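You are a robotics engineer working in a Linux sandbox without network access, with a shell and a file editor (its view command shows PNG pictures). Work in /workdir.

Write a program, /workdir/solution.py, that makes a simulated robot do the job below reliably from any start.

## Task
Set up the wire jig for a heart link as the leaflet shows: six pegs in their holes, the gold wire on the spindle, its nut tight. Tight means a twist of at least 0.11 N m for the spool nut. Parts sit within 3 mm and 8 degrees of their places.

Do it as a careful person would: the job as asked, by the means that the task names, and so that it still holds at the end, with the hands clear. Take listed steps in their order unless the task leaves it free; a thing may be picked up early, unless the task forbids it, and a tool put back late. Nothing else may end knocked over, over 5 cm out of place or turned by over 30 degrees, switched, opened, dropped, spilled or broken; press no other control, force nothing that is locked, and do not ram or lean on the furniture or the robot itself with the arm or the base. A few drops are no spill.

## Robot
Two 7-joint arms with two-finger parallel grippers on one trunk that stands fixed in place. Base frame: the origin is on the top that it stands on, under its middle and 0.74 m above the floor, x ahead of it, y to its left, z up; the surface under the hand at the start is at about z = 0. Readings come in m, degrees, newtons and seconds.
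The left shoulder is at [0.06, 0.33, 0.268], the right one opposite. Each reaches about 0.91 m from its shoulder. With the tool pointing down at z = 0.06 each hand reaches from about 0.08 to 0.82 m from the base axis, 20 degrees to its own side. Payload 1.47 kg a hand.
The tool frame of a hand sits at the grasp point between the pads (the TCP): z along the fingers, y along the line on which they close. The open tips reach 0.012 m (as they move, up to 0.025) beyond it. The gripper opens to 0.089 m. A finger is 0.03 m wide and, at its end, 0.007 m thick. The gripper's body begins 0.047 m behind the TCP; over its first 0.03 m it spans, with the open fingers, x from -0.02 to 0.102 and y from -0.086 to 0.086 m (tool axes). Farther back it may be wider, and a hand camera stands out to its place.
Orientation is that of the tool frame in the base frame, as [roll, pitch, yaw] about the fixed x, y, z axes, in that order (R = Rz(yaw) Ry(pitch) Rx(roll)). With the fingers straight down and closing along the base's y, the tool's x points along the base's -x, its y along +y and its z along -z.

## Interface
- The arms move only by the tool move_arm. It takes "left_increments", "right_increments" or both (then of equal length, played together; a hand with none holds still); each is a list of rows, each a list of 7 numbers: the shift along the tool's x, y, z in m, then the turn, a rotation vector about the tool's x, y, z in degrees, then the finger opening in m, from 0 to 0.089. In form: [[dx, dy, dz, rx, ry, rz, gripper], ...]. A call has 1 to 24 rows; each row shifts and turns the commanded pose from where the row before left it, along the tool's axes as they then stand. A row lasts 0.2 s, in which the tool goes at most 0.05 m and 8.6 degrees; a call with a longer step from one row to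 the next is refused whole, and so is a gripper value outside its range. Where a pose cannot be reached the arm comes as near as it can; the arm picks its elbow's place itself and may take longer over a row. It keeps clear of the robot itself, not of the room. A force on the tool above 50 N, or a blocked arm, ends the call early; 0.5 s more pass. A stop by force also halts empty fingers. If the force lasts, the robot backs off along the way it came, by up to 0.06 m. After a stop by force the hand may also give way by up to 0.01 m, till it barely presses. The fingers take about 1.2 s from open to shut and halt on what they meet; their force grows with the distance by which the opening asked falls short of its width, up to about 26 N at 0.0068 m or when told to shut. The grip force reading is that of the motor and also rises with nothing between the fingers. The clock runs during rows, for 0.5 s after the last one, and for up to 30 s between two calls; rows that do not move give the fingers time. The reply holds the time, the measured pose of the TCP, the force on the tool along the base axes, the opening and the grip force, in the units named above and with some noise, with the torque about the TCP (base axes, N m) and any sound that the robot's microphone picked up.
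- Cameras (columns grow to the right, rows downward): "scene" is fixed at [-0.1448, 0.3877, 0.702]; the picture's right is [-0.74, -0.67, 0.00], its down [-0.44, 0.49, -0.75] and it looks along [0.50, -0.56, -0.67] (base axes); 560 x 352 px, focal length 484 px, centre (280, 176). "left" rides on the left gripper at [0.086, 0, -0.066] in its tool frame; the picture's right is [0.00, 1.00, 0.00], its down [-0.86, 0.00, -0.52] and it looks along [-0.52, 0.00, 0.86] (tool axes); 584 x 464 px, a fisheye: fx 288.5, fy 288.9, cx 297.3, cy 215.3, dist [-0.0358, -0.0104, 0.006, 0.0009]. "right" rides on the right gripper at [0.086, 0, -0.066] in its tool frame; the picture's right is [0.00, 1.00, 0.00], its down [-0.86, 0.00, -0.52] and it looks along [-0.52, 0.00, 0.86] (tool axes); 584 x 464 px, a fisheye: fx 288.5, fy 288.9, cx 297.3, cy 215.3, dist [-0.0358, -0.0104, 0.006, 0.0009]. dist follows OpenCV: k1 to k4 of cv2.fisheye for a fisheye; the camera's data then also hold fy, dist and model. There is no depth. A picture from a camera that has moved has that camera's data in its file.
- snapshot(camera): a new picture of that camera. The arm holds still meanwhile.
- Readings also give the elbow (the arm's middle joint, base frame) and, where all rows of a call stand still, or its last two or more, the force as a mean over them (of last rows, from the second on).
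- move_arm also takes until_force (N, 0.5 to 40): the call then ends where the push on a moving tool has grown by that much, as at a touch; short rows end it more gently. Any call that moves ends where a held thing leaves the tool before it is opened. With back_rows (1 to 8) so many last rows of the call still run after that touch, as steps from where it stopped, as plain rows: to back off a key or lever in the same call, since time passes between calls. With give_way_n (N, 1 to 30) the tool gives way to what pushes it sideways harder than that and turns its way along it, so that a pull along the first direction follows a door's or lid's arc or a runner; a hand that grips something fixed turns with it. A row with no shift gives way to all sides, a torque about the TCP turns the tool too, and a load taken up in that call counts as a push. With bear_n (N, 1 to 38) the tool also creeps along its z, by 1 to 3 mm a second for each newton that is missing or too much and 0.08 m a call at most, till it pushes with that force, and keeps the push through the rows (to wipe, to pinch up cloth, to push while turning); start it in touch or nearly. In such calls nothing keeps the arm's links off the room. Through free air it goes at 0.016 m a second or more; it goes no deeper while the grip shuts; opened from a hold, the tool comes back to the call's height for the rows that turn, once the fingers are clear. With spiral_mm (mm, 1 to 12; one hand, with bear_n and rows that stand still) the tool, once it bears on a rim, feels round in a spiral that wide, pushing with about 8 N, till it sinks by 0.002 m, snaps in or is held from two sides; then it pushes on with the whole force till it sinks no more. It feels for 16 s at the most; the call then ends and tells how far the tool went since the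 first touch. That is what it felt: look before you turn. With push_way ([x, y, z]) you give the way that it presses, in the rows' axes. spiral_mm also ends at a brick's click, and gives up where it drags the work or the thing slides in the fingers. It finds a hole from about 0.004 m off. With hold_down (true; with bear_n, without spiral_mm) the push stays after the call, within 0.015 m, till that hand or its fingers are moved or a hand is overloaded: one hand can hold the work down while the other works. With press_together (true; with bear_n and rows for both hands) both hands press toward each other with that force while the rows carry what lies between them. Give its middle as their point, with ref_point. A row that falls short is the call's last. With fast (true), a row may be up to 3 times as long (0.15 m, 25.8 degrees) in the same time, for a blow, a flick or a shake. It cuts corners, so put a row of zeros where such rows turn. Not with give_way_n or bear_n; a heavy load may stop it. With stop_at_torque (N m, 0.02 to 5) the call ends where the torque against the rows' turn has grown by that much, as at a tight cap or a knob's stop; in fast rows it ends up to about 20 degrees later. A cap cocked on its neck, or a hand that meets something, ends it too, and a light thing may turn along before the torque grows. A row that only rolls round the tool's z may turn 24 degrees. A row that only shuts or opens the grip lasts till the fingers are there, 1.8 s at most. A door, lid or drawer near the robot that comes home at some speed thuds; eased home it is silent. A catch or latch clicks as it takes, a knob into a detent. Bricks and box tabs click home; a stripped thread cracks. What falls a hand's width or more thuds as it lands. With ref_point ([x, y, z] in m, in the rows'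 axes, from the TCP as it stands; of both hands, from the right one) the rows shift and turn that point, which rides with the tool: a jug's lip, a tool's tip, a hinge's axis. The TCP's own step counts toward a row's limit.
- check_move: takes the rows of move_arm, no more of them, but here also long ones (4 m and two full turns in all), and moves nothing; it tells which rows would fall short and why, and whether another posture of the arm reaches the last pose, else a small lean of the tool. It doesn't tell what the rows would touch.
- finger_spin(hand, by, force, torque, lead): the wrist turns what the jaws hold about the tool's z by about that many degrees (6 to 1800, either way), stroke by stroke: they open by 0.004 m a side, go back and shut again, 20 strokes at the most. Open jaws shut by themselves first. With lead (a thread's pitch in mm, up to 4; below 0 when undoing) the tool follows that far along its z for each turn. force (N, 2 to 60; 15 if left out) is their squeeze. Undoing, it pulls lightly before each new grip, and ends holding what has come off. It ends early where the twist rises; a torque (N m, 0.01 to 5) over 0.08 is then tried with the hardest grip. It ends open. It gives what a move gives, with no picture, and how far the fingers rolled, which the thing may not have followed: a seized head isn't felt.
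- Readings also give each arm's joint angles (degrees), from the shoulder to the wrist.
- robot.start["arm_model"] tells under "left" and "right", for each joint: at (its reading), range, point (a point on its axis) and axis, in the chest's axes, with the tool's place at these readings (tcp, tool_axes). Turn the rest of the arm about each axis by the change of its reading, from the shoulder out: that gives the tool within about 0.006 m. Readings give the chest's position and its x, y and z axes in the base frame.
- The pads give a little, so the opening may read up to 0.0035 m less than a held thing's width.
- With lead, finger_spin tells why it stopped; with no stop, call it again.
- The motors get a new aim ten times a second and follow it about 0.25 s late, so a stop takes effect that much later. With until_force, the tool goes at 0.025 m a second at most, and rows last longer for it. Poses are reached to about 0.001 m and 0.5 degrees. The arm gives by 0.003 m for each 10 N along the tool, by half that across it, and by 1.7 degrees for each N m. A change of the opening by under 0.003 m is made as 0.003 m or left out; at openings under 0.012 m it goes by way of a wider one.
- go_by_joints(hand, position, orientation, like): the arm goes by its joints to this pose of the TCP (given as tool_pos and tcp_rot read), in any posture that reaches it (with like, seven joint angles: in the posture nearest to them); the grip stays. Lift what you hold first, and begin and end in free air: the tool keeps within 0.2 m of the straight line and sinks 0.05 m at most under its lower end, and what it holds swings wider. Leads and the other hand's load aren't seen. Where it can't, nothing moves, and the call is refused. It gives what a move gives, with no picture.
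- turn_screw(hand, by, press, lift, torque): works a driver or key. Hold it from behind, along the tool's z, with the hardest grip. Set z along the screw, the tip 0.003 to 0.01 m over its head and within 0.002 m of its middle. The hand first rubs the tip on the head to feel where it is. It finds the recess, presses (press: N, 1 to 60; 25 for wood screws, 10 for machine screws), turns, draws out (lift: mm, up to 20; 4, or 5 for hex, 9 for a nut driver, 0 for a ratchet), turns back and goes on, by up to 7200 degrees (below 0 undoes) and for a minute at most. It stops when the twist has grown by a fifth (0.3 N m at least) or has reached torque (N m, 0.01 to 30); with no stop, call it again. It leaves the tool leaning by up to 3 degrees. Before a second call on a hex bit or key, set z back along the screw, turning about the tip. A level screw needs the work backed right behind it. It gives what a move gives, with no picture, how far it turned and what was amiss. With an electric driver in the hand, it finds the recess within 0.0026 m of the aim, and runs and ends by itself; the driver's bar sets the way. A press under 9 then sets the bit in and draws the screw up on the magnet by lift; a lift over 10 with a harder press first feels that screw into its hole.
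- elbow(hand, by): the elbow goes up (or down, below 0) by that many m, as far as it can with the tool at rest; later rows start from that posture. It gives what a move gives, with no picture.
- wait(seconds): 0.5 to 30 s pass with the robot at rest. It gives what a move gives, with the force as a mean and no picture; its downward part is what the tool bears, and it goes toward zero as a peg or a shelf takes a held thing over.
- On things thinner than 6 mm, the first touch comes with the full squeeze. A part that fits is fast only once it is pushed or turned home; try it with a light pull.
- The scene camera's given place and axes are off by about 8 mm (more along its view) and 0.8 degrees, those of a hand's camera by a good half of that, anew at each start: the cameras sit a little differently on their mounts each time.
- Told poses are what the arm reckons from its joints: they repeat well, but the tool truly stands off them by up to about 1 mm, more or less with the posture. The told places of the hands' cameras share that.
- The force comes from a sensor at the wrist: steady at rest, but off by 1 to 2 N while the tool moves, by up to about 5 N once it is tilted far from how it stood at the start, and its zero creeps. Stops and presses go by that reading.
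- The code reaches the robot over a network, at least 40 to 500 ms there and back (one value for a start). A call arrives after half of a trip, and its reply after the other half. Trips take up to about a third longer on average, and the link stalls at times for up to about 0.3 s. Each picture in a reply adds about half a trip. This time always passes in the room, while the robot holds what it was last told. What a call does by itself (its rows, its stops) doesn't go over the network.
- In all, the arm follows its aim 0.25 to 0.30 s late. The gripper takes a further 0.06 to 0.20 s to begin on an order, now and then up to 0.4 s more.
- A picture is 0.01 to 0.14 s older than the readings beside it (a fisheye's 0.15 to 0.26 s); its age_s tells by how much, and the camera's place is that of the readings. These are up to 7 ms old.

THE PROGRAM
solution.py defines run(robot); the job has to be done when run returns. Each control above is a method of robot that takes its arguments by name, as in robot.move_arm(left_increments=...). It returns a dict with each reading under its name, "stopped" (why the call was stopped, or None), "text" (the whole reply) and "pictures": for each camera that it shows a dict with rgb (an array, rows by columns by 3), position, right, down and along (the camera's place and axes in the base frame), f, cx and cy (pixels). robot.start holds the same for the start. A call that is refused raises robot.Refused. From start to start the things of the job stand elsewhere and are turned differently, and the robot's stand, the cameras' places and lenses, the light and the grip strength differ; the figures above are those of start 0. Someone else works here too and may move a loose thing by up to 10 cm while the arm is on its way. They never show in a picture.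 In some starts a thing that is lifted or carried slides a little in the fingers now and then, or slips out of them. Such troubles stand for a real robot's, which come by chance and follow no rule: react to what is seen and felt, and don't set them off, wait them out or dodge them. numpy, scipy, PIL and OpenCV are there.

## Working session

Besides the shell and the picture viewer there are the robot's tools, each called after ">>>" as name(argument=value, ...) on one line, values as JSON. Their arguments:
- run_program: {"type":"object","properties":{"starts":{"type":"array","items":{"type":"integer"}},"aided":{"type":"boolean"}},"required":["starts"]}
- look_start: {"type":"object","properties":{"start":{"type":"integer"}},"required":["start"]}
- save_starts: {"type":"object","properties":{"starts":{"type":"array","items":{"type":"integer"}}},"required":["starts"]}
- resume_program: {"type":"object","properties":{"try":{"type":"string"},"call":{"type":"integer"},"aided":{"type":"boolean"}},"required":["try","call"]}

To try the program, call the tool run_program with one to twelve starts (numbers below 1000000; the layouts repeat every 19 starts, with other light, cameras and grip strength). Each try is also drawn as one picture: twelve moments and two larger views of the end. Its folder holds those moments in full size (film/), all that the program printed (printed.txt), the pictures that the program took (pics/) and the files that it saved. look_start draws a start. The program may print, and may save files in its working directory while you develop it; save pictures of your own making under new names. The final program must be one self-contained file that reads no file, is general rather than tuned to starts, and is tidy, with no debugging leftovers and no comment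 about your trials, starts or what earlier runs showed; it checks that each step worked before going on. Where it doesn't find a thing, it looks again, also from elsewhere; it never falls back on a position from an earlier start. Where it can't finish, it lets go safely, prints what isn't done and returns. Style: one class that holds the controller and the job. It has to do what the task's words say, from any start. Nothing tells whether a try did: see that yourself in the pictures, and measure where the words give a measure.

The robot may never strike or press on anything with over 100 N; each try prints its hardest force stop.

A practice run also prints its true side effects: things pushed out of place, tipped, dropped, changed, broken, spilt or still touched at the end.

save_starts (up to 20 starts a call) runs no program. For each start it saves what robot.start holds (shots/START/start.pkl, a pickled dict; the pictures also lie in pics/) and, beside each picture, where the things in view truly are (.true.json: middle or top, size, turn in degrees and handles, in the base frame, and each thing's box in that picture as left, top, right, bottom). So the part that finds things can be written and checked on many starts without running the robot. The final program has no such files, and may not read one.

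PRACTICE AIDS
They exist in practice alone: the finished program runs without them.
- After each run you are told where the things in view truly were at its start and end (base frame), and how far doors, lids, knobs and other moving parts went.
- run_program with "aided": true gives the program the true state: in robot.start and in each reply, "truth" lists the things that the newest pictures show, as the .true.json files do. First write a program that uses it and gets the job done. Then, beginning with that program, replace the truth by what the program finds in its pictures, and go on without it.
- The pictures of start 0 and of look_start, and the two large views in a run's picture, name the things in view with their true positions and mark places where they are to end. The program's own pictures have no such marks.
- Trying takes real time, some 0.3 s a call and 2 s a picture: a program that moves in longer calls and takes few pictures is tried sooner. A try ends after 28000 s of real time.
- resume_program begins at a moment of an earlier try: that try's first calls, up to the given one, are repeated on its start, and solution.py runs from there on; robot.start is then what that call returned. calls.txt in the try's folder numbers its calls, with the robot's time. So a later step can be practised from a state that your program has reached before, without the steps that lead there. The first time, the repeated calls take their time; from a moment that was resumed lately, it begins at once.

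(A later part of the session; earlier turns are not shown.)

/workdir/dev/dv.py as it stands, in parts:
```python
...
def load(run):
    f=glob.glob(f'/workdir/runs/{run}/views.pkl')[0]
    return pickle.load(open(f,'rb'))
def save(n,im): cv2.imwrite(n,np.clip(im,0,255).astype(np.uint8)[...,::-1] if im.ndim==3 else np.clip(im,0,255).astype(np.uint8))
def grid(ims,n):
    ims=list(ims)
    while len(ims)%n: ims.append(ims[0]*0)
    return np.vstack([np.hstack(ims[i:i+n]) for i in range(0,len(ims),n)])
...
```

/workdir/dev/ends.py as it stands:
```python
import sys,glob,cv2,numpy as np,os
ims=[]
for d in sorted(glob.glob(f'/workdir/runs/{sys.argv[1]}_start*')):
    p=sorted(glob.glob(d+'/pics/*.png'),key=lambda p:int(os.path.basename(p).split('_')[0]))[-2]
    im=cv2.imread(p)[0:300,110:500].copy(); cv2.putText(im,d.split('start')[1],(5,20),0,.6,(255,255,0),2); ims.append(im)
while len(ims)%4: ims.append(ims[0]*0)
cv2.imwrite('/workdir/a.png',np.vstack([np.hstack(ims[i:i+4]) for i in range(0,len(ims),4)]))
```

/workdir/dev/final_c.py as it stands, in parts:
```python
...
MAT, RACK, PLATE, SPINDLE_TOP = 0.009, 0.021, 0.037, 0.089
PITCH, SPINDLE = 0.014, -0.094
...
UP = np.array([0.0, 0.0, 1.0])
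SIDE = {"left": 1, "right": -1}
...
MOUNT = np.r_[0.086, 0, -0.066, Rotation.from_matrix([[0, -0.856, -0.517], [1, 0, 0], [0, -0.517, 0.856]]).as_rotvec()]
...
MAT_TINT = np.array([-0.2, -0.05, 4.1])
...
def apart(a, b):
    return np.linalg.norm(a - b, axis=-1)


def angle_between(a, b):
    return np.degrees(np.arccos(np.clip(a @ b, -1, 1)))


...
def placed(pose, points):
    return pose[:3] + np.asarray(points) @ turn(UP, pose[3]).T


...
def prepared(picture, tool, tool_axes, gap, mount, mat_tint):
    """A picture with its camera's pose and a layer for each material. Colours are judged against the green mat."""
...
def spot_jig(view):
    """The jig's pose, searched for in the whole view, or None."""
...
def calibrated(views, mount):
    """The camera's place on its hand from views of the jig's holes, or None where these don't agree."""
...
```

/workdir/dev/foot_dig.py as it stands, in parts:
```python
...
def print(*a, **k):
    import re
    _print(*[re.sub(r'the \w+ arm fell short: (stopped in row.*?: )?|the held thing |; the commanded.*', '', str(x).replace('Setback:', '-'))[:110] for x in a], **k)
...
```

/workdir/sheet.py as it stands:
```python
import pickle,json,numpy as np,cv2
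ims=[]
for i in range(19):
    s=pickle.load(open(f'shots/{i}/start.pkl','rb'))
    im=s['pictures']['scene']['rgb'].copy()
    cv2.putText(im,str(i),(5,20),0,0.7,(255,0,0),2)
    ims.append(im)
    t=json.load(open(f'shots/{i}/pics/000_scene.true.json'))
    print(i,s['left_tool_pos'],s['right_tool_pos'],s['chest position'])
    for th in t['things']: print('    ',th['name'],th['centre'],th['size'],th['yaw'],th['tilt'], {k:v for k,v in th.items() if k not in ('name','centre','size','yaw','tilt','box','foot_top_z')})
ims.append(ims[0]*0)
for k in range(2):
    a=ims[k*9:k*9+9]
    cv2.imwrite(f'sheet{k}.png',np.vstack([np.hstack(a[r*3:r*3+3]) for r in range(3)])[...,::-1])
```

View /workdir/a.png

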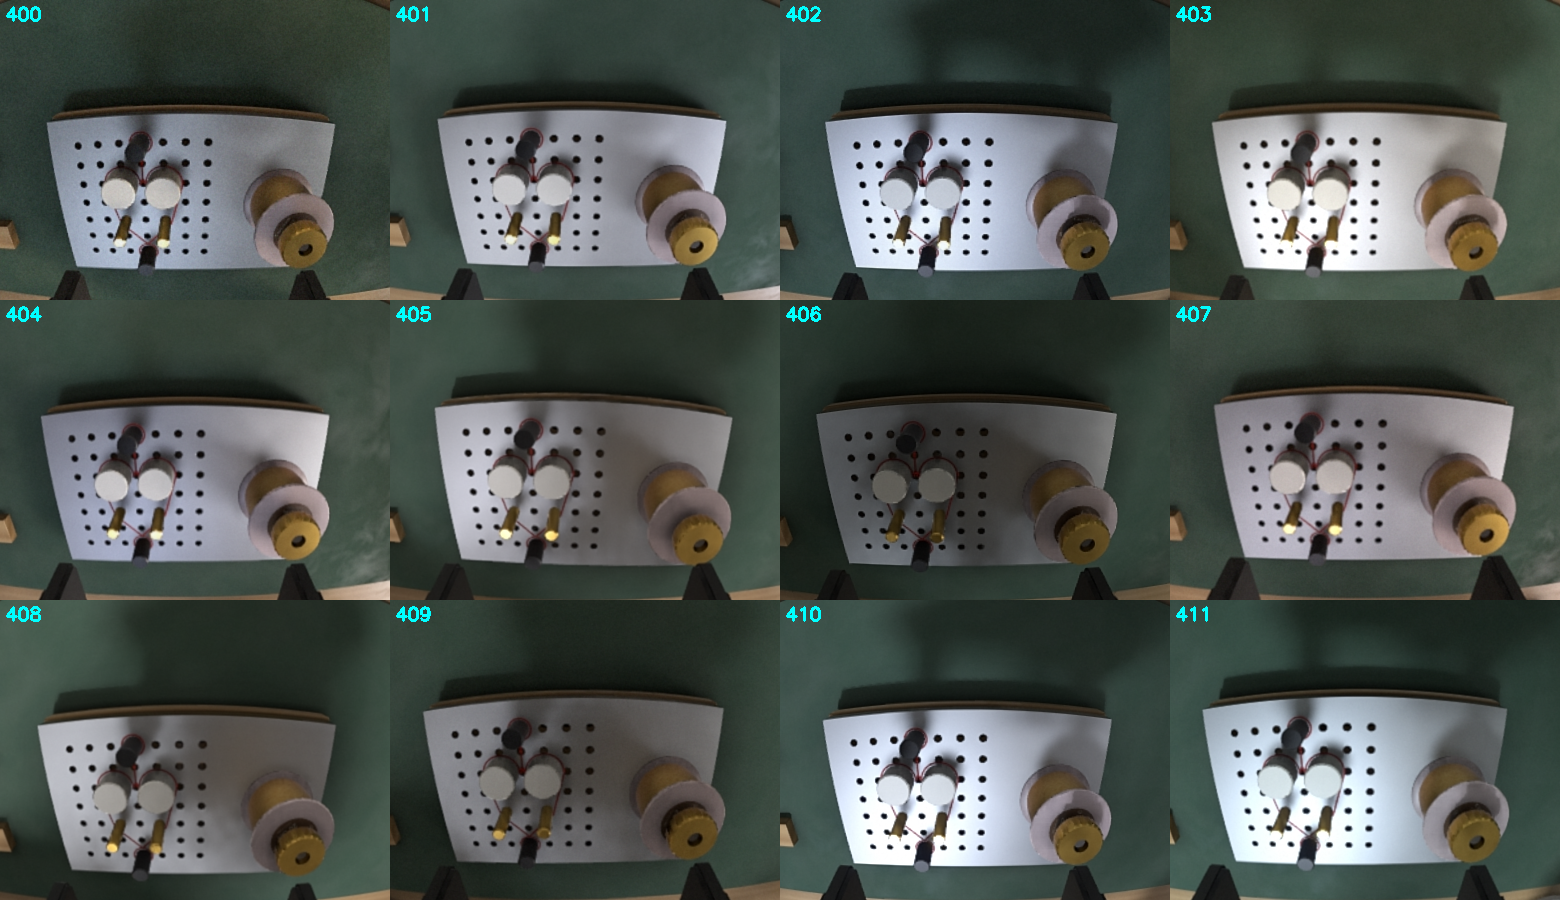

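```bash
cd /workdir; grep -n -E "finger_spin" runs/044_start40[0-9]/calls.txt runs/044_start41[01]/calls.txt | sed 's/runs.044_//' | cut -c1-70; ls runs/044_start405/pics | tail -30 | tr '\n' ' '; cat dev/sheet.py; sed -n 675,705p runs/044_start405/calls.txt | tr '\n' ';'
```

```text
start400/calls.txt:583:583 1037.8 s finger_spin
start400/calls.txt:584:584 1099.3 s finger_spin
start400/calls.txt:585:585 1135.3 s finger_spin
start401/calls.txt:427:427 776.0 s finger_spin
start401/calls.txt:428:428 838.1 s finger_spin
start401/calls.txt:429:429 874.4 s finger_spin
start402/calls.txt:408:408 813.6 s finger_spin
start402/calls.txt:409:409 875.1 s finger_spin
start402/calls.txt:410:410 911.5 s finger_spin
start403/calls.txt:732:732 1464.5 s finger_spin
start403/calls.txt:733:733 1526.5 s finger_spin
start403/calls.txt:734:734 1564.2 s finger_spin
start404/calls.txt:517:517 1007.4 s finger_spin
start404/calls.txt:518:518 1070.2 s finger_spin
start404/calls.txt:519:519 1107.1 s finger_spin
start405/calls.txt:710:710 1177.8 s finger_spin
start405/calls.txt:711:711 1239.5 s finger_spin
start405/calls.txt:712:712 1275.5 s finger_spin
start406/calls.txt:558:558 1072.7 s finger_spin
start406/calls.txt:559:559 1134.8 s finger_spin
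start406/calls.txt:560:560 1171.7 s finger_spin
start407/calls.txt:483:483 948.0 s finger_spin
start407/calls.txt:484:484 1008.8 s finger_spin
start407/calls.txt:485:485 1044.3 s finger_spin
start408/calls.txt:390:390 658.6 s finger_spin
start408/calls.txt:391:391 720.4 s finger_spin
start408/calls.txt:392:392 756.8 s finger_spin
start409/calls.txt:425:425 897.7 s finger_spin
start409/calls.txt:426:426 959.1 s finger_spin
start409/calls.txt:427:427 995.3 s finger_spin
start410/calls.txt:477:477 789.7 s finger_spin
start410/calls.txt:478:478 851.8 s finger_spin
start410/calls.txt:479:479 887.1 s finger_spin
start411/calls.txt:510:510 974.6 s finger_spin
start411/calls.txt:511:511 1037.6 s finger_spin
start411/calls.txt:512:512 1075.0 s finger_spin
730_right.json 730_right.png 734_right.json 734_right.png 741_right.json 741_right.png 748_right.json 748_right.png 756_right.json 756_right.png 759_right.json 759_right.png 771_right.json 771_right.png 778_left.json 778_left.png 781_left.json 781_left.png 784_left.json 784_left.png 787_left.json 787_left.png 791_left.json 791_left.png 794_left.json 794_left.png 797_left.json 797_left.png 800_left.json 800_left.png from dv import *
# sheet.py half run:idx[,idx]:where ...   where = x,y,z (mm) or 'h' (between the fingers)
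half=int(sys.argv[1]); ims=[]
for a in sys.argv[2:]:
    run,idx,w=a.split(':'); vs=load(run)
    for i in map(int,idx.split(',')):
        v=vs[i]; P=v['tool']+v['tool_axes'][:,2]*.025 if w=='h' else [float(x)/1e3 for x in w.split(',')]
        im=crop(v,P,half,160/half,1.2); cv2.putText(im,f'{run[9:]}:{i}',(5,20),0,.6,(255,255,0),2); ims.append(im)
save('/workdir/a.png',grid(ims,min(len(ims),5)))
675 1084.6 s move_arm;676 1086.4 s move_arm;677 1087.5 s wait;678 1087.6 s snapshot;679 1090.3 s move_arm;680 1091.9 s move_arm;681 1093.0 s wait;682 1093.1 s snapshot;683 1093.7 s check_move;684 1095.0 s move_arm;685 1095.8 s move_arm;686 1097.2 s move_arm;687 1098.0 s move_arm;688 1099.1 s wait;689 1099.2 s snapshot;690 1100.3 s check_move;691 1101.1 s move_arm;692 1102.1 s move_arm;693 1105.5 s move_arm;694 1106.6 s wait;695 1106.6 s snapshot;696 1108.2 s move_arm;697 1109.2 s wait;698 1110.8 s move_arm;699 1112.2 s move_arm;700 1113.2 s move_arm;701 1114.7 s move_arm;702 1115.8 s wait;703 1115.9 s snapshot;704 1119.4 s move_arm;705 1120.5 s wait;
```

```bash
cd /workdir/dev; cat > t_track.py <<'E'
from dv import *
import json,os
d=sys.argv[1]
fs=sorted(glob.glob(f'/workdir/runs/{d}/pics/*.png'),key=lambda p:int(os.path.basename(p).split('_')[0]))
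j=json.load(open(fs[-1][:-4]+'.json')); print(j)
ims=[]
sel=fs[int(sys.argv[2]):int(sys.argv[3]) if len(sys.argv)>3 else None]
for p in sel:
    im=cv2.resize(cv2.imread(p)[...,::-1],(390,310)); im=np.ascontiguousarray(im); cv2.putText(im,os.path.basename(p),(5,20),0,.6,(255,255,0),2); ims.append(im)
save('/workdir/a.png',grid(ims,4))
E
python3 t_track.py 044_start405 -19 -7; ls ../runs/044_start405/pics/*.png | wc -l; grep -c snapshot ../runs/044_start405/calls.txt
```

```text
{'position': [0.2447, 0.0217, 0.2037], 'right': [0.0048, 1.0, 0.0017], 'down': [0.8584, -0.005, 0.5129], 'along': [0.513, -0.001, -0.8585], 'f': 288.5, 'cx': 297.3, 'cy': 215.3, 'fy': 288.9, 'dist': [-0.0358, -0.0104, 0.006, 0.0009], 'model': 'fisheye', 'age_s': 0.229}
139
136
```

View /workdir/a.png

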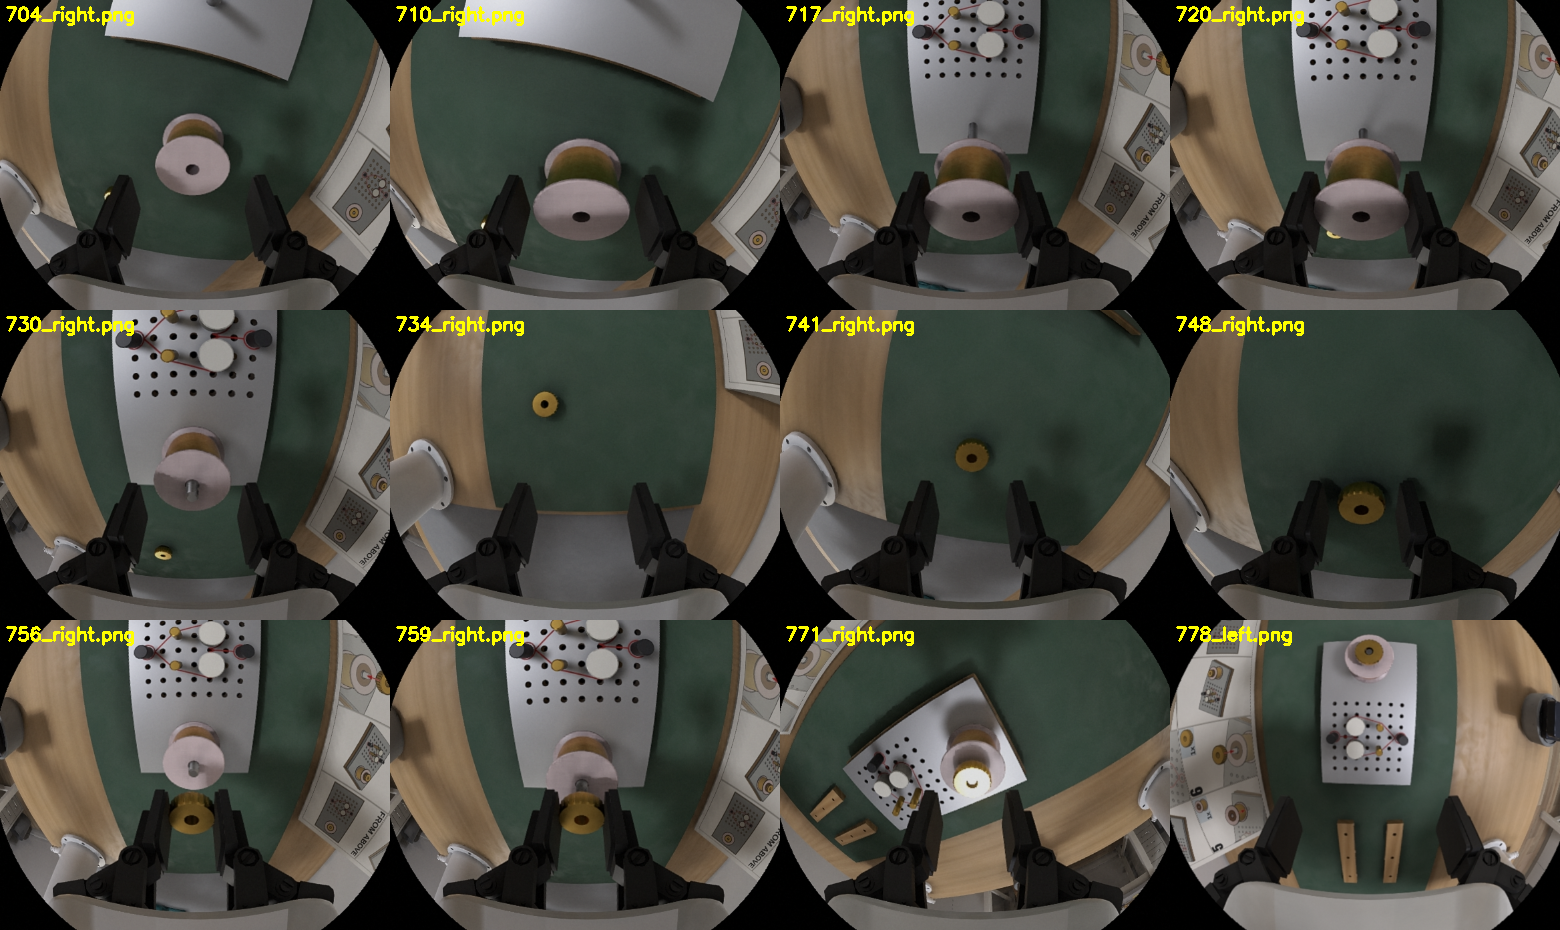

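```bash
cd /workdir/dev; cat > t_track2.py <<'E'
from dv import *
import json,os
d=sys.argv[1]
fs=sorted(glob.glob(f'/workdir/runs/{d}/pics/*.png'),key=lambda p:int(os.path.basename(p).split('_')[0]))[3:]
M=Rotation.from_rotvec(MOUNT[3:]).as_matrix()
def view(p,mount=MOUNT):
    j=json.load(open(p[:-4]+'.json')); A=np.column_stack([j['right'],j['down'],j['along']]); u,s,vt=np.linalg.svd(A); A=u@vt
    T=A@M.T; t=np.array(j['position'])-T@MOUNT[:3]
    j['rgb']=np.ascontiguousarray(cv2.imread(p)[...,::-1]); j['dist']=np.array(j['dist'])
    return prepared(j,t,T,0.03,mount,MAT_TINT)
mt={}
for h in SIDE:
    ps=[p for p in fs if h in p][:6]; v=view(ps[0]); jig=spot_jig(v); rough=MOUNT+np.r_[(PLATE-jig[2])*v['tool_axes'][2],0,0,0]
    mt[h]=calibrated([view(p,rough) for p in ps[1:]],rough)
pose=np.r_[jig[:2],PLATE,jig[3]]
for p in fs[int(sys.argv[2]):]:
    v=view(p,mt['left' if 'left' in p else 'right']); q=spot_jig(v)
    if q is not None: print(os.path.basename(p),(placed(q,(0,SPINDLE,0))*1e3).round(1),q[3].round(1),'tool',(v['tool']*1e3).round(1), 'lean %.1f'%angle_between(v['tool_axes'][:,2],-UP))
E
python3 t_track2.py 044_start405 -24
```

```text
687_right.png [335.7 -42.2  36.1] 0.1 tool [331.3 -79.5 189.6] lean 15.0
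717_right.png [335.6 -42.2  36.6] 0.1 tool [336.2 -41.6 149.5] lean 0.4
720_right.png [335.9 -42.1  36.2] 0.1 tool [336.  -42.5 134. ] lean 0.4
730_right.png [336.1 -42.2  36.5] 0.1 tool [335.9 -42.2 112.2] lean 0.6
756_right.png [336.  -42.2  36.4] 0.1 tool [335.4 -41.4 151. ] lean 0.3
759_right.png [335.8 -56.   36.5] 0.1 tool [336.1 -42.2 123.2] lean 0.3
771_right.png [331.5 -43.7  37.3] -1.6 tool [331.8 -44.4 141.5] lean 0.1
778_left.png [329.6 -42.6  37.1] -1.4 tool [328.7  80.9 190.6] lean 14.9
781_left.png [329.5 -42.3  36.9] -1.3 tool [330.8 -18.6 137.4] lean 0.2
784_left.png [329.7 -42.6  36.9] -1.3 tool [330.9  21.  137.5] lean 0.3
787_left.png [329.6 -42.6  37. ] -1.4 tool [330.6  20.7 137.1] lean 0.1
791_left.png [329.8 -42.7  36.6] -1.4 tool [328.7  80.9 190.7] lean 15.0
794_left.png [329.7 -42.5  37.1] -1.3 tool [330.5 -19.2 136.4] lean 0.2
797_left.png [330.  -42.5  36.9] -1.3 tool [331.7  21.3 136.5] lean 0.2
800_left.png [329.3 -42.7  37.4] -1.4 tool [330.4  21.4 137.3] lean 0.3
```

View /workdir/runs/044_start405/film.png

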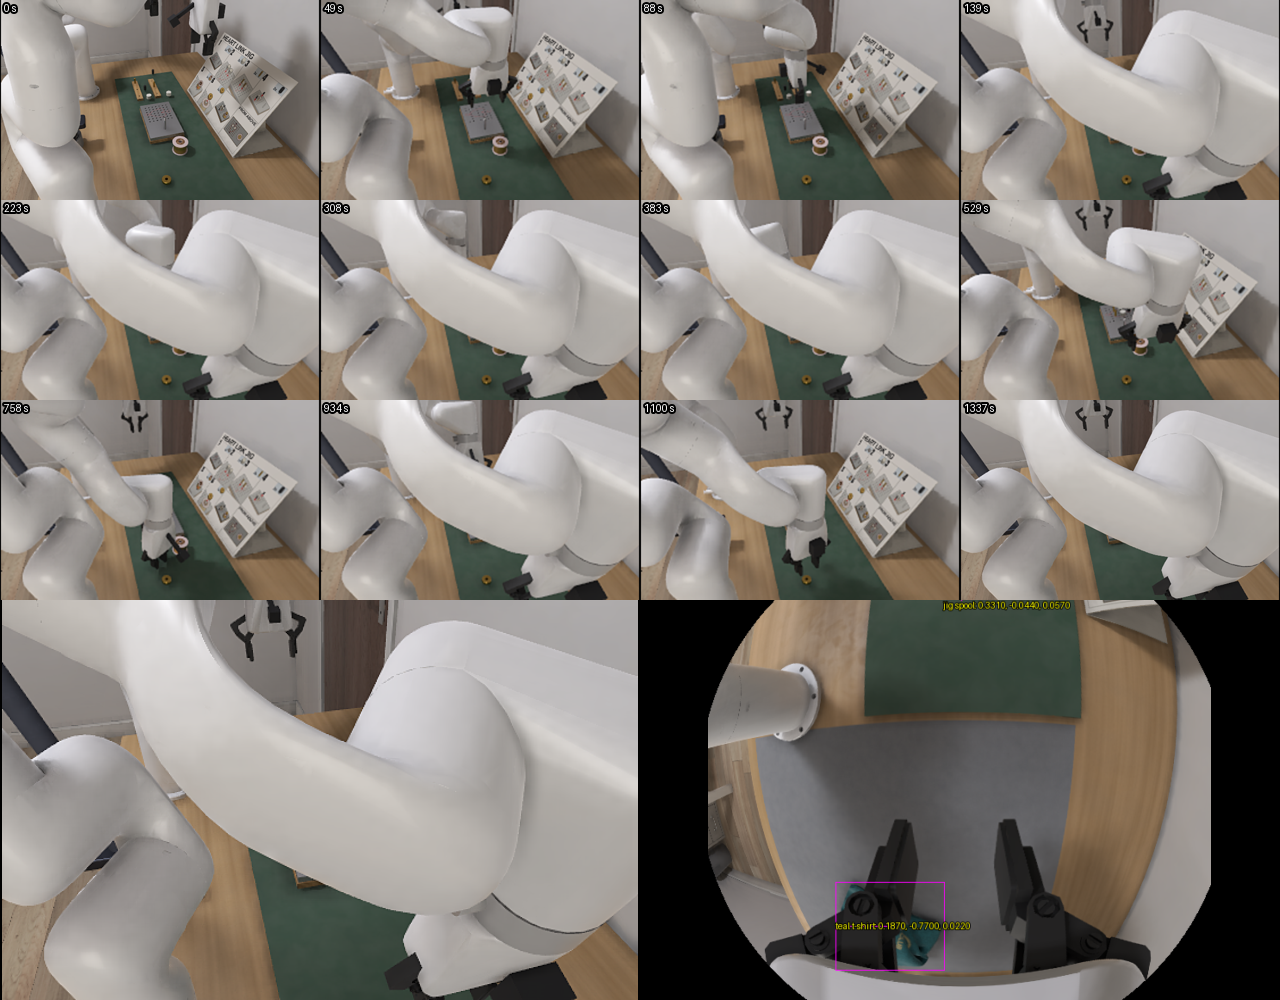

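```bash
cd /workdir/dev; cat > t_drift.py <<'E'
from dv import *
out=[]
for f in sorted(glob.glob('/workdir/runs/0[234]*/views.pkl')):
    vs=pickle.load(open(f,'rb'))
    for a,b in zip(vs,vs[1:]):
        if a['held'] and a['held'][0]=='spool nut' and 'seat' in a['tag'] and b['tag'].endswith('do') and not b['held']:
            d=(b['tool']-placed(a['jig'],(0,SPINDLE,0)))[:2]*1e3
            out.append((round(float(np.hypot(*d)),1),f.split('/')[3],a['hand'][0],d.round(1).tolist(),round(float(a['held'][1][0]*1e3),1)))
out.sort(reverse=True); print(len(out)); print(*out[:10],sep='\n'); print([o[0] for o in out])
E
python3 t_drift.py
```

```text
56
(3.3, '030_start113', 'r', [-3.3, -0.4], 1.9)
(2.9, '022_start19', 'r', [-2.8, -0.9], 0.1)
(2.8, '024_start63', 'r', [-2.7, -0.7], -0.3)
(2.5, '041_start304', 'r', [-2.5, 0.0], -0.0)
(2.1, '024_start66', 'r', [-1.8, -1.1], -0.2)
(1.8, '025_start91', 'r', [-1.8, 0.2], 0.6)
(1.8, '025_start90', 'r', [-1.8, -0.4], -0.8)
(1.7, '024_start67', 'r', [-1.1, -1.3], -0.1)
(1.6, '041_start314', 'r', [1.3, -0.8], 0.3)
(1.5, '030_start110', 'r', [-1.5, 0.1], -0.0)
[3.3, 2.9, 2.8, 2.5, 2.1, 1.8, 1.8, 1.7, 1.6, 1.5, 1.4, 1.4, 1.4, 1.4, 1.3, 1.3, 1.3, 1.2, 1.2, 1.2, 1.2, 1.1, 1.1, 1.1, 1.0, 1.0, 1.0, 1.0, 1.0, 1.0, 0.9, 0.9, 0.8, 0.7, 0.7, 0.7, 0.6, 0.6, 0.6, 0.6, 0.6, 0.6, 0.5, 0.5, 0.5, 0.4, 0.4, 0.4, 0.3, 0.3, 0.3, 0.2, 0.2, 0.2, 0.1, 0.1]
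```

>>> run_program(starts=[412,413,414,415,416,417,418,419,422,423,424,425])

```text
start 412: the program ran to its end; ended at 1018 s after 452 calls; force stops 0; side effects: none; picture: runs/045_start412/film.png
truly, at the start (base frame, m): large peg middle [0.304, 0.1, 0.022], turned -42.0 degrees; large peg middle [0.364, 0.187, 0.022], turned -118.0 degrees; slim peg middle [0.32, 0.215, 0.03], turned -90.0 degrees; slim peg middle [0.24, 0.27, 0.03], turned -90.0 degrees; medium peg middle [0.416, 0.229, 0.025], turned 142.0 degrees; medium peg middle [0.296, 0.299, 0.025], turned -14.0 degrees; jig spool middle [0.234, -0.202, 0.029], turned 59.0 degrees; spool nut middle [0.24, -0.319, 0.017], turned -167.0 degrees; leaflet middle [0.57, -0.03, 0.133], turned -90.0 degrees; wire jig middle [0.285, -0.03, 0.049], turned -90.0 degrees; work board middle [0.3, -0.03, 0.011], turned -90.0 degrees
truly, at the end (base frame, m): large peg middle [0.299, -0.012, 0.04], turned -132.0 degrees; large peg middle [0.299, 0.016, 0.04], turned -103.0 degrees; slim peg middle [0.271, 0.016, 0.046], turned -15.0 degrees; slim peg middle [0.271, -0.012, 0.046], turned 105.0 degrees; medium peg middle [0.243, 0.002, 0.043], turned -114.0 degrees; medium peg middle [0.327, 0.002, 0.043], turned -89.0 degrees; jig spool middle [0.285, -0.092, 0.057], turned 105.0 degrees; spool nut middle [0.285, -0.092, 0.085], turned -157.0 degrees
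Setback: the spool nut isn't seen in its place.
The jig is set up and its nut is tight.

start 413: the program ran to its end; ended at 905 s after 490 calls; force stops 0; side effects: none; picture: runs/045_start413/film.png
truly, at the start (base frame, m): large peg middle [0.277, 0.068, 0.022], turned -175.0 degrees; large peg middle [0.452, 0.025, 0.022], turned -54.0 degrees; slim peg middle [0.37, 0.165, 0.03], turned -90.0 degrees; slim peg middle [0.29, 0.22, 0.03], turned -90.0 degrees; medium peg middle [0.402, 0.218, 0.025], turned 46.0 degrees; medium peg middle [0.454, 0.228, 0.025], turned -73.0 degrees; jig spool middle [0.383, -0.243, 0.029], turned -151.0 degrees; spool nut middle [0.187, -0.36, 0.009], turned 28.0 degrees; wire jig middle [0.335, -0.08, 0.049], turned -90.0 degrees; leaflet middle [0.62, -0.08, 0.133], turned -90.0 degrees; work board middle [0.35, -0.08, 0.011], turned -90.0 degrees
truly, at the end (base frame, m): large peg middle [0.349, -0.063, 0.04], turned 109.0 degrees; large peg middle [0.349, -0.035, 0.04], turned -55.0 degrees; slim peg middle [0.32, -0.062, 0.046], turned 60.0 degrees; medium peg middle [0.293, -0.048, 0.043], turned 151.0 degrees; medium peg middle [0.377, -0.049, 0.043], turned -148.0 degrees; jig spool middle [0.334, -0.143, 0.057], turned -176.0 degrees; spool nut middle [0.334, -0.142, 0.085], turned 15.0 degrees; wire jig middle [0.335, -0.08, 0.049], turned -90.0 degrees; work board middle [0.35, -0.08, 0.011], turned -90.0 degrees
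Setback: the spool isn't where it was seen.
The jig is set up and its nut is tight.

start 414: the program ran to its end; ended at 845 s after 430 calls; force stops 0; side effects: none; picture: runs/045_start414/film.png
truly, at the start (base frame, m): large peg middle [0.303, -0.224, 0.022], turned 50.0 degrees; large peg middle [0.399, -0.071, 0.022], turned 43.0 degrees; slim peg middle [0.32, 0.165, 0.03], turned -90.0 degrees; slim peg middle [0.24, 0.22, 0.03], turned -90.0 degrees; medium peg middle [0.401, 0.234, 0.025], turned 167.0 degrees; medium peg middle [0.352, 0.182, 0.025], turned 27.0 degrees; jig spool middle [0.37, -0.268, 0.029], turned -105.0 degrees; spool nut middle [0.235, -0.334, 0.017], turned 30.0 degrees; leaflet middle [0.57, -0.08, 0.133], turned -90.0 degrees; wire jig middle [0.285, -0.08, 0.049], turned -90.0 degrees; work board middle [0.3, -0.08, 0.011], turned -90.0 degrees
truly, at the end (base frame, m): large peg middle [0.299, -0.034, 0.04], turned -145.0 degrees; large peg middle [0.299, -0.062, 0.04], turned 72.0 degrees; slim peg middle [0.271, -0.062, 0.046], turned 61.0 degrees; slim peg middle [0.271, -0.034, 0.046], turned 1.0 degrees; medium peg middle [0.243, -0.048, 0.043], turned -87.0 degrees; medium peg middle [0.327, -0.048, 0.043], turned -48.0 degrees; jig spool middle [0.285, -0.142, 0.057], turned -120.0 degrees; spool nut middle [0.285, -0.142, 0.085], turned 17.0 degrees; wire jig middle [0.285, -0.08, 0.049], turned -90.0 degrees; work board middle [0.3, -0.08, 0.011], turned -90.0 degrees
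The jig is set up and its nut is tight.

start 415: the program ran to its end; ended at 882 s after 445 calls; force stops 0; side effects: none; picture: runs/045_start415/film.png
truly, at the start (base frame, m): large peg middle [0.239, 0.095, 0.022], turned 167.0 degrees; large peg middle [0.259, -0.159, 0.022], turned -153.0 degrees; slim peg middle [0.32, 0.215, 0.03], turned -90.0 degrees; slim peg middle [0.24, 0.27, 0.03], turned -90.0 degrees; medium peg middle [0.268, 0.284, 0.025], turned -122.0 degrees; medium peg middle [0.29, 0.343, 0.025], turned -133.0 degrees; jig spool middle [0.349, -0.189, 0.029], turned -96.0 degrees; spool nut middle [0.237, -0.252, 0.017], turned 32.0 degrees; leaflet middle [0.566, -0.03, 0.133], turned -91.0 degrees; wire jig middle [0.285, -0.03, 0.049], turned -90.0 degrees; work board middle [0.3, -0.03, 0.011], turned -90.0 degrees
truly, at the end (base frame, m): large peg middle [0.299, 0.016, 0.04], turned -177.0 degrees; large peg middle [0.299, -0.012, 0.04], turned -123.0 degrees; slim peg middle [0.271, 0.016, 0.046], turned -45.0 degrees; slim peg middle [0.271, -0.012, 0.046], turned 104.0 degrees; medium peg middle [0.327, 0.002, 0.043], turned -167.0 degrees; medium peg middle [0.243, 0.002, 0.043], turned 3.0 degrees; jig spool middle [0.284, -0.092, 0.057], turned -111.0 degrees; spool nut middle [0.285, -0.092, 0.085], turned 25.0 degrees
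The jig is set up and its nut is tight.

start 416: the program ran to its end; ended at 911 s after 482 calls; force stops 0; side effects: none; picture: runs/045_start416/film.png
truly, at the start (base frame, m): large peg middle [0.364, -0.221, 0.022], turned -94.0 degrees; large peg middle [0.456, 0.1, 0.022], turned -85.0 degrees; slim peg middle [0.37, 0.165, 0.03], turned -90.0 degrees; slim peg middle [0.29, 0.22, 0.03], turned -90.0 degrees; medium peg middle [0.4, 0.287, 0.025], turned 32.0 degrees; medium peg middle [0.314, 0.309, 0.025], turned -95.0 degrees; jig spool middle [0.442, -0.302, 0.029], turned 5.0 degrees; spool nut middle [0.192, -0.315, 0.012], turned -63.0 degrees; wire jig middle [0.335, -0.08, 0.049], turned -90.0 degrees; work board middle [0.35, -0.08, 0.011], turned -90.0 degrees; leaflet middle [0.62, -0.08, 0.133], turned -90.0 degrees
truly, at the end (base frame, m): large peg middle [0.349, -0.034, 0.04], turned 70.0 degrees; large peg middle [0.348, -0.062, 0.04], turned -161.0 degrees; slim peg middle [0.32, -0.062, 0.046], turned 60.0 degrees; medium peg middle [0.377, -0.049, 0.043], turned -44.0 degrees; medium peg middle [0.292, -0.048, 0.043], turned 9.0 degrees; jig spool middle [0.333, -0.143, 0.057], turned -9.0 degrees; spool nut middle [0.333, -0.142, 0.085], turned 32.0 degrees; wire jig middle [0.334, -0.08, 0.049], turned -91.0 degrees; work board middle [0.35, -0.08, 0.011], turned -90.0 degrees
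The jig is set up and its nut is tight.

start 417: the program ran to its end; ended at 917 s after 477 calls; force stops 0; side effects: none; picture: runs/045_start417/film.png
truly, at the start (base frame, m): large peg middle [0.422, -0.048, 0.022], turned -2.0 degrees; large peg middle [0.422, 0.086, 0.022], turned -23.0 degrees; slim peg middle [0.37, 0.115, 0.03], turned -90.0 degrees; slim peg middle [0.29, 0.17, 0.03], turned -90.0 degrees; medium peg middle [0.305, 0.254, 0.025], turned 154.0 degrees; medium peg middle [0.466, 0.099, 0.025], turned -2.0 degrees; jig spool middle [0.386, -0.29, 0.029], turned 33.0 degrees; spool nut middle [0.29, -0.384, 0.017], turned 119.0 degrees; wire jig middle [0.335, -0.13, 0.049], turned -90.0 degrees; work board middle [0.35, -0.13, 0.011], turned -90.0 degrees; leaflet middle [0.619, -0.135, 0.133], turned -89.0 degrees
truly, at the end (base frame, m): large peg middle [0.349, -0.084, 0.04], turned -107.0 degrees; large peg middle [0.349, -0.112, 0.04], turned -113.0 degrees; slim peg middle [0.321, -0.112, 0.046], turned 60.0 degrees; slim peg middle [0.321, -0.084, 0.046], turned -30.0 degrees; medium peg middle [0.377, -0.098, 0.043], turned 80.0 degrees; medium peg middle [0.293, -0.098, 0.043], turned 104.0 degrees; jig spool middle [0.336, -0.192, 0.057], turned 12.0 degrees; spool nut middle [0.335, -0.192, 0.085], turned 106.0 degrees; wire jig middle [0.335, -0.13, 0.049], turned -90.0 degrees; work board middle [0.35, -0.13, 0.011], turned -90.0 degrees; leaflet middle [0.619, -0.135, 0.133], turned -89.0 degrees
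Setback: the spool isn't where it was seen.
The jig is set up and its nut is tight.

start 418: the program ran to its end; ended at 831 s after 531 calls; force stops 0; side effects: none; picture: runs/045_start418/film.png
truly, at the start (base frame, m): large peg middle [0.235, 0.001, 0.022], turned -156.0 degrees; large peg middle [0.417, -0.067, 0.022], turned -140.0 degrees; slim peg middle [0.32, 0.115, 0.03], turned -90.0 degrees; slim peg middle [0.24, 0.17, 0.03], turned -90.0 degrees; medium peg middle [0.364, 0.159, 0.025], turned 45.0 degrees; medium peg middle [0.357, 0.104, 0.025], turned -18.0 degrees; jig spool middle [0.331, -0.279, 0.029], turned -52.0 degrees; spool nut middle [0.152, -0.336, 0.017], turned 31.0 degrees; leaflet middle [0.569, -0.152, 0.133], turned -91.0 degrees; wire jig middle [0.285, -0.13, 0.049], turned -90.0 degrees; work board middle [0.3, -0.13, 0.011], turned -90.0 degrees
truly, at the end (base frame, m): large peg middle [0.299, -0.112, 0.04], turned 99.0 degrees; large peg middle [0.299, -0.084, 0.04], turned 25.0 degrees; slim peg middle [0.271, -0.084, 0.046], turned -46.0 degrees; slim peg middle [0.271, -0.111, 0.046], turned 75.0 degrees; medium peg middle [0.327, -0.098, 0.043], turned -31.0 degrees; medium peg middle [0.243, -0.098, 0.043], turned 87.0 degrees; jig spool middle [0.285, -0.191, 0.057], turned -68.0 degrees; spool nut middle [0.285, -0.192, 0.085], turned 23.0 degrees; wire jig middle [0.285, -0.13, 0.049], turned -90.0 degrees; work board middle [0.3, -0.13, 0.011], turned -90.0 degrees; leaflet middle [0.569, -0.152, 0.133], turned -91.0 degrees
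The jig is set up and its nut is tight.

start 419: the program ran to its end; ended at 804 s after 448 calls; force stops 0; side effects: none; picture: runs/045_start419/film.png
truly, at the start (base frame, m): large peg middle [0.468, -0.138, 0.022], turned 140.0 degrees; large peg middle [0.449, 0.016, 0.022], turned -1.0 degrees; slim peg middle [0.37, 0.165, 0.03], turned -90.0 degrees; slim peg middle [0.29, 0.22, 0.03], turned -90.0 degrees; medium peg middle [0.431, 0.151, 0.025], turned 58.0 degrees; medium peg middle [0.399, 0.272, 0.025], turned -158.0 degrees; jig spool middle [0.462, -0.046, 0.029], turned -26.0 degrees; spool nut middle [0.256, -0.313, 0.017], turned -135.0 degrees; wire jig middle [0.335, -0.08, 0.049], turned -90.0 degrees; leaflet middle [0.614, -0.067, 0.133], turned -90.0 degrees; work board middle [0.35, -0.08, 0.011], turned -90.0 degrees
truly, at the end (base frame, m): large peg middle [0.349, -0.062, 0.04], turned 170.0 degrees; large peg middle [0.349, -0.034, 0.04], turned -1.0 degrees; slim peg middle [0.321, -0.034, 0.046], turned -45.0 degrees; slim peg middle [0.321, -0.062, 0.046], turned 60.0 degrees; medium peg middle [0.293, -0.048, 0.043], turned 165.0 degrees; medium peg middle [0.377, -0.048, 0.043], turned 128.0 degrees; jig spool middle [0.336, -0.142, 0.057], turned -26.0 degrees; spool nut middle [0.335, -0.142, 0.085], turned -133.0 degrees; wire jig middle [0.335, -0.08, 0.049], turned -90.0 degrees; work board middle [0.35, -0.08, 0.011], turned -90.0 degrees
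The jig is set up and its nut is tight.

start 422: the program ran to its end; ended at 789 s after 408 calls; force stops 0; side effects: none; picture: runs/045_start422/film.png
truly, at the start (base frame, m): large peg middle [0.291, 0.275, 0.022], turned -143.0 degrees; large peg middle [0.269, 0.219, 0.022], turned 125.0 degrees; slim peg middle [0.32, 0.315, 0.03], turned -90.0 degrees; slim peg middle [0.24, 0.37, 0.03], turned -90.0 degrees; medium peg middle [0.395, 0.394, 0.025], turned -136.0 degrees; medium peg middle [0.373, 0.348, 0.025], turned 104.0 degrees; jig spool middle [0.408, 0.159, 0.029], turned 104.0 degrees; spool nut middle [0.153, -0.143, 0.017], turned 23.0 degrees; leaflet middle [0.566, -0.014, 0.133], turned -90.0 degrees; wire jig middle [0.285, 0.07, 0.049], turned -90.0 degrees; work board middle [0.3, 0.07, 0.011], turned -90.0 degrees
truly, at the end (base frame, m): large peg middle [0.299, 0.088, 0.04], turned 140.0 degrees; large peg middle [0.299, 0.116, 0.04], turned -175.0 degrees; slim peg middle [0.271, 0.116, 0.046], turned -76.0 degrees; slim peg middle [0.271, 0.088, 0.046], turned 73.0 degrees; medium peg middle [0.243, 0.102, 0.043], turned -31.0 degrees; medium peg middle [0.327, 0.102, 0.043], turned 29.0 degrees; jig spool middle [0.285, 0.007, 0.057], turned -76.0 degrees; spool nut middle [0.285, 0.008, 0.085], turned -66.0 degrees; teal t-shirt middle [0.137, -0.72, 0.022], its own corners (two of the hem, then the upper outer ends) [[0.086, -0.743, 0.003], [0.141, -0.714, 0.002], [0.169, -0.782, 0.001], [0.093, -0.605, 0.002]], the middle of its top edge [0.182, -0.685, 0.002], 22% lying open; work board middle [0.3, 0.07, 0.011], turned -90.0 degrees; wire jig middle [0.285, 0.07, 0.049], turned -90.0 degrees
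The jig is set up and its nut is tight.

start 423: the program ran to its end; ended at 1084 s after 516 calls; force stops 0; side effects: none; picture: runs/045_start423/film.png
truly, at the start (base frame, m): large peg middle [0.397, 0.059, 0.022], turned -51.0 degrees; large peg middle [0.449, -0.069, 0.022], turned -33.0 degrees; slim peg middle [0.37, 0.165, 0.03], turned -90.0 degrees; slim peg middle [0.29, 0.22, 0.03], turned -90.0 degrees; medium peg middle [0.313, 0.164, 0.025], turned -11.0 degrees; medium peg middle [0.427, 0.148, 0.025], turned 124.0 degrees; jig spool middle [0.463, -0.18, 0.029], turned 103.0 degrees; spool nut middle [0.192, -0.325, 0.012], turned -59.0 degrees; wire jig middle [0.335, -0.08, 0.049], turned -90.0 degrees; work board middle [0.35, -0.08, 0.011], turned -90.0 degrees; leaflet middle [0.615, -0.101, 0.133], turned -90.0 degrees
truly, at the end (base frame, m): large peg middle [0.349, -0.035, 0.04], turned 129.0 degrees; large peg middle [0.349, -0.062, 0.04], turned 12.0 degrees; slim peg middle [0.321, -0.034, 0.046], turned -45.0 degrees; slim peg middle [0.321, -0.062, 0.046], turned 75.0 degrees; medium peg middle [0.377, -0.049, 0.043], turned -86.0 degrees; medium peg middle [0.293, -0.048, 0.043], turned -131.0 degrees; jig spool middle [0.335, -0.143, 0.057], turned 86.0 degrees; spool nut middle [0.335, -0.142, 0.085], turned 30.0 degrees; wire jig middle [0.335, -0.08, 0.049], turned -90.0 degrees; work board middle [0.35, -0.08, 0.011], turned -90.0 degrees
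Setback: the spool isn't where it was seen.
The jig is set up and its nut is tight.

start 424: the program ran to its end; ended at 815 s after 405 calls; force stops 0; side effects: none; picture: runs/045_start424/film.png
truly, at the start (base frame, m): large peg middle [0.417, 0.186, 0.022], turned -88.0 degrees; large peg middle [0.328, 0.186, 0.022], turned -152.0 degrees; slim peg middle [0.37, 0.265, 0.03], turned -90.0 degrees; slim peg middle [0.29, 0.32, 0.03], turned -90.0 degrees; medium peg middle [0.325, 0.257, 0.025], turned -104.0 degrees; medium peg middle [0.395, 0.395, 0.025], turned -25.0 degrees; jig spool middle [0.364, -0.125, 0.029], turned 124.0 degrees; spool nut middle [0.286, -0.234, 0.017], turned 60.0 degrees; wire jig middle [0.335, 0.02, 0.049], turned -90.0 degrees; work board middle [0.35, 0.02, 0.011], turned -90.0 degrees; leaflet middle [0.615, 0.013, 0.133], turned -89.0 degrees
truly, at the end (base frame, m): large peg middle [0.348, 0.038, 0.04], turned -163.0 degrees; large peg middle [0.348, 0.066, 0.04], turned -136.0 degrees; slim peg middle [0.32, 0.038, 0.046], turned 59.0 degrees; slim peg middle [0.32, 0.066, 0.046], turned -50.0 degrees; medium peg middle [0.376, 0.052, 0.043], turned -176.0 degrees; medium peg middle [0.292, 0.052, 0.043], turned 79.0 degrees; jig spool middle [0.334, -0.042, 0.057], turned 107.0 degrees; spool nut middle [0.334, -0.042, 0.085], turned 165.0 degrees; teal t-shirt middle [0.187, -0.77, 0.022], its own corners (two of the hem, then the upper outer ends) [[0.137, -0.793, 0.003], [0.191, -0.764, 0.002], [0.22, -0.832, 0.001], [0.143, -0.655, 0.002]], the middle of its top edge [0.232, -0.735, 0.002], 22% lying open
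The jig is set up and its nut is tight.

start 425: the program ran to its end; ended at 1191 s after 553 calls; force stops 0; side effects: none; picture: runs/045_start425/film.png
truly, at the start (base frame, m): large peg middle [0.392, 0.151, 0.022], turned -90.0 degrees; large peg middle [0.273, 0.24, 0.02], turned 91.0 degrees; slim peg middle [0.32, 0.265, 0.03], turned -90.0 degrees; slim peg middle [0.24, 0.32, 0.03], turned -90.0 degrees; medium peg middle [0.373, 0.368, 0.025], turned 70.0 degrees; medium peg middle [0.273, 0.353, 0.025], turned 123.0 degrees; jig spool middle [0.287, -0.15, 0.029], turned 71.0 degrees; spool nut middle [0.166, -0.234, 0.017], turned 120.0 degrees; leaflet middle [0.57, 0.02, 0.133], turned -90.0 degrees; wire jig middle [0.285, 0.02, 0.049], turned -90.0 degrees; work board middle [0.3, 0.02, 0.011], turned -90.0 degrees
truly, at the end (base frame, m): large peg middle [0.299, 0.038, 0.04], turned -166.0 degrees; large peg middle [0.299, 0.066, 0.04], turned -80.0 degrees; slim peg middle [0.271, 0.066, 0.046], turned -63.0 degrees; slim peg middle [0.271, 0.038, 0.046], turned 109.0 degrees; medium peg middle [0.327, 0.052, 0.043], turned -6.0 degrees; medium peg middle [0.243, 0.052, 0.043], turned -103.0 degrees; jig spool middle [0.285, -0.042, 0.057], turned 55.0 degrees; spool nut middle [0.285, -0.042, 0.085], turned 98.0 degrees; teal t-shirt middle [0.137, -0.77, 0.022], its own corners (two of the hem, then the upper outer ends) [[0.087, -0.793, 0.003], [0.141, -0.764, 0.002], [0.17, -0.832, 0.001], [0.093, -0.655, 0.002]], the middle of its top edge [0.182, -0.735, 0.002], 22% lying open
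Setback: the fingers didn't close on the large peg.
The jig is set up and its nut is tight.
```

```bash
cd /workdir; md5sum solution.py; python3 dev/ends.py 045
```

```text
3d916f9a34a727256fb5e5c136b5ea6a  solution.py
```

View /workdir/a.png

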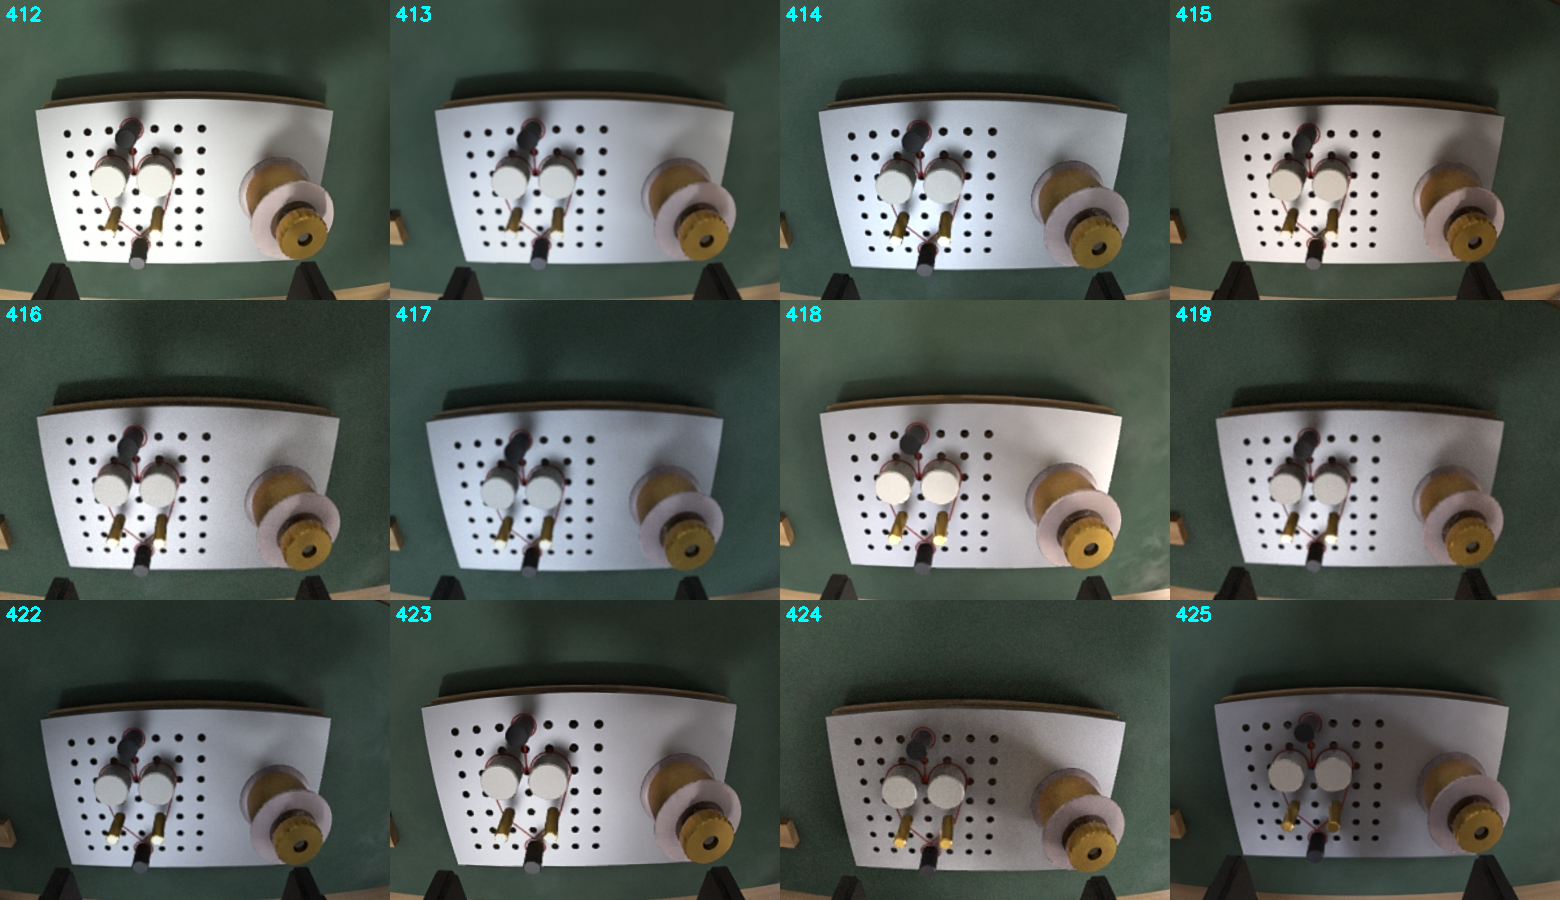

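```bash
cd /workdir/dev; cat > t_setb.py <<'E'
from dv import *
import json,os
M=Rotation.from_rotvec(MOUNT[3:]).as_matrix()
ims=[]
for d in ['044_start400','044_start403','044_start404','044_start405','044_start411','045_start425','045_start412','045_start413']:
    fs=sorted(glob.glob(f'/workdir/runs/{d}/pics/*.png'),key=lambda p:int(os.path.basename(p).split('_')[0]))[3:]
    def tool(p):
        j=json.load(open(p[:-4]+'.json')); T=np.column_stack([j['right'],j['down'],j['along']])@M.T
        return np.array(j['position'])-T@MOUNT[:3]
    T=np.array([tool(p) for p in fs])
    st=[k for k in range(14,len(fs)-4) if apart(abs(T[k]),np.array([.33,.08,.19]))<.004 and abs(T[k+1][2]-.137)<.004 and abs(T[k+2][2]-.137)<.004]
    print(d,[os.path.basename(fs[k-1]) for k in st])
    for k in st:
        im=np.ascontiguousarray(cv2.resize(cv2.imread(fs[k-1])[60:440,100:500,::-1],(320,304))); cv2.putText(im,d[-3:]+' '+os.path.basename(fs[k-1])[:-4],(5,20),0,.6,(255,255,0),2); ims.append(im)
save('/workdir/a.png',grid(ims,5))
E
python3 t_setb.py
```

```text
044_start400 ['227_left.png', '416_left.png']
044_start403 ['141_left.png', '229_left.png', '639_left.png']
044_start404 ['335_left.png']
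044_start405 ['332_left.png', '403_left.png', '567_right.png', '639_left.png', '771_right.png']
044_start411 ['129_left.png']
045_start425 ['168_left.png']
045_start412 ['470_right.png']
045_start413 ['361_right.png']
```

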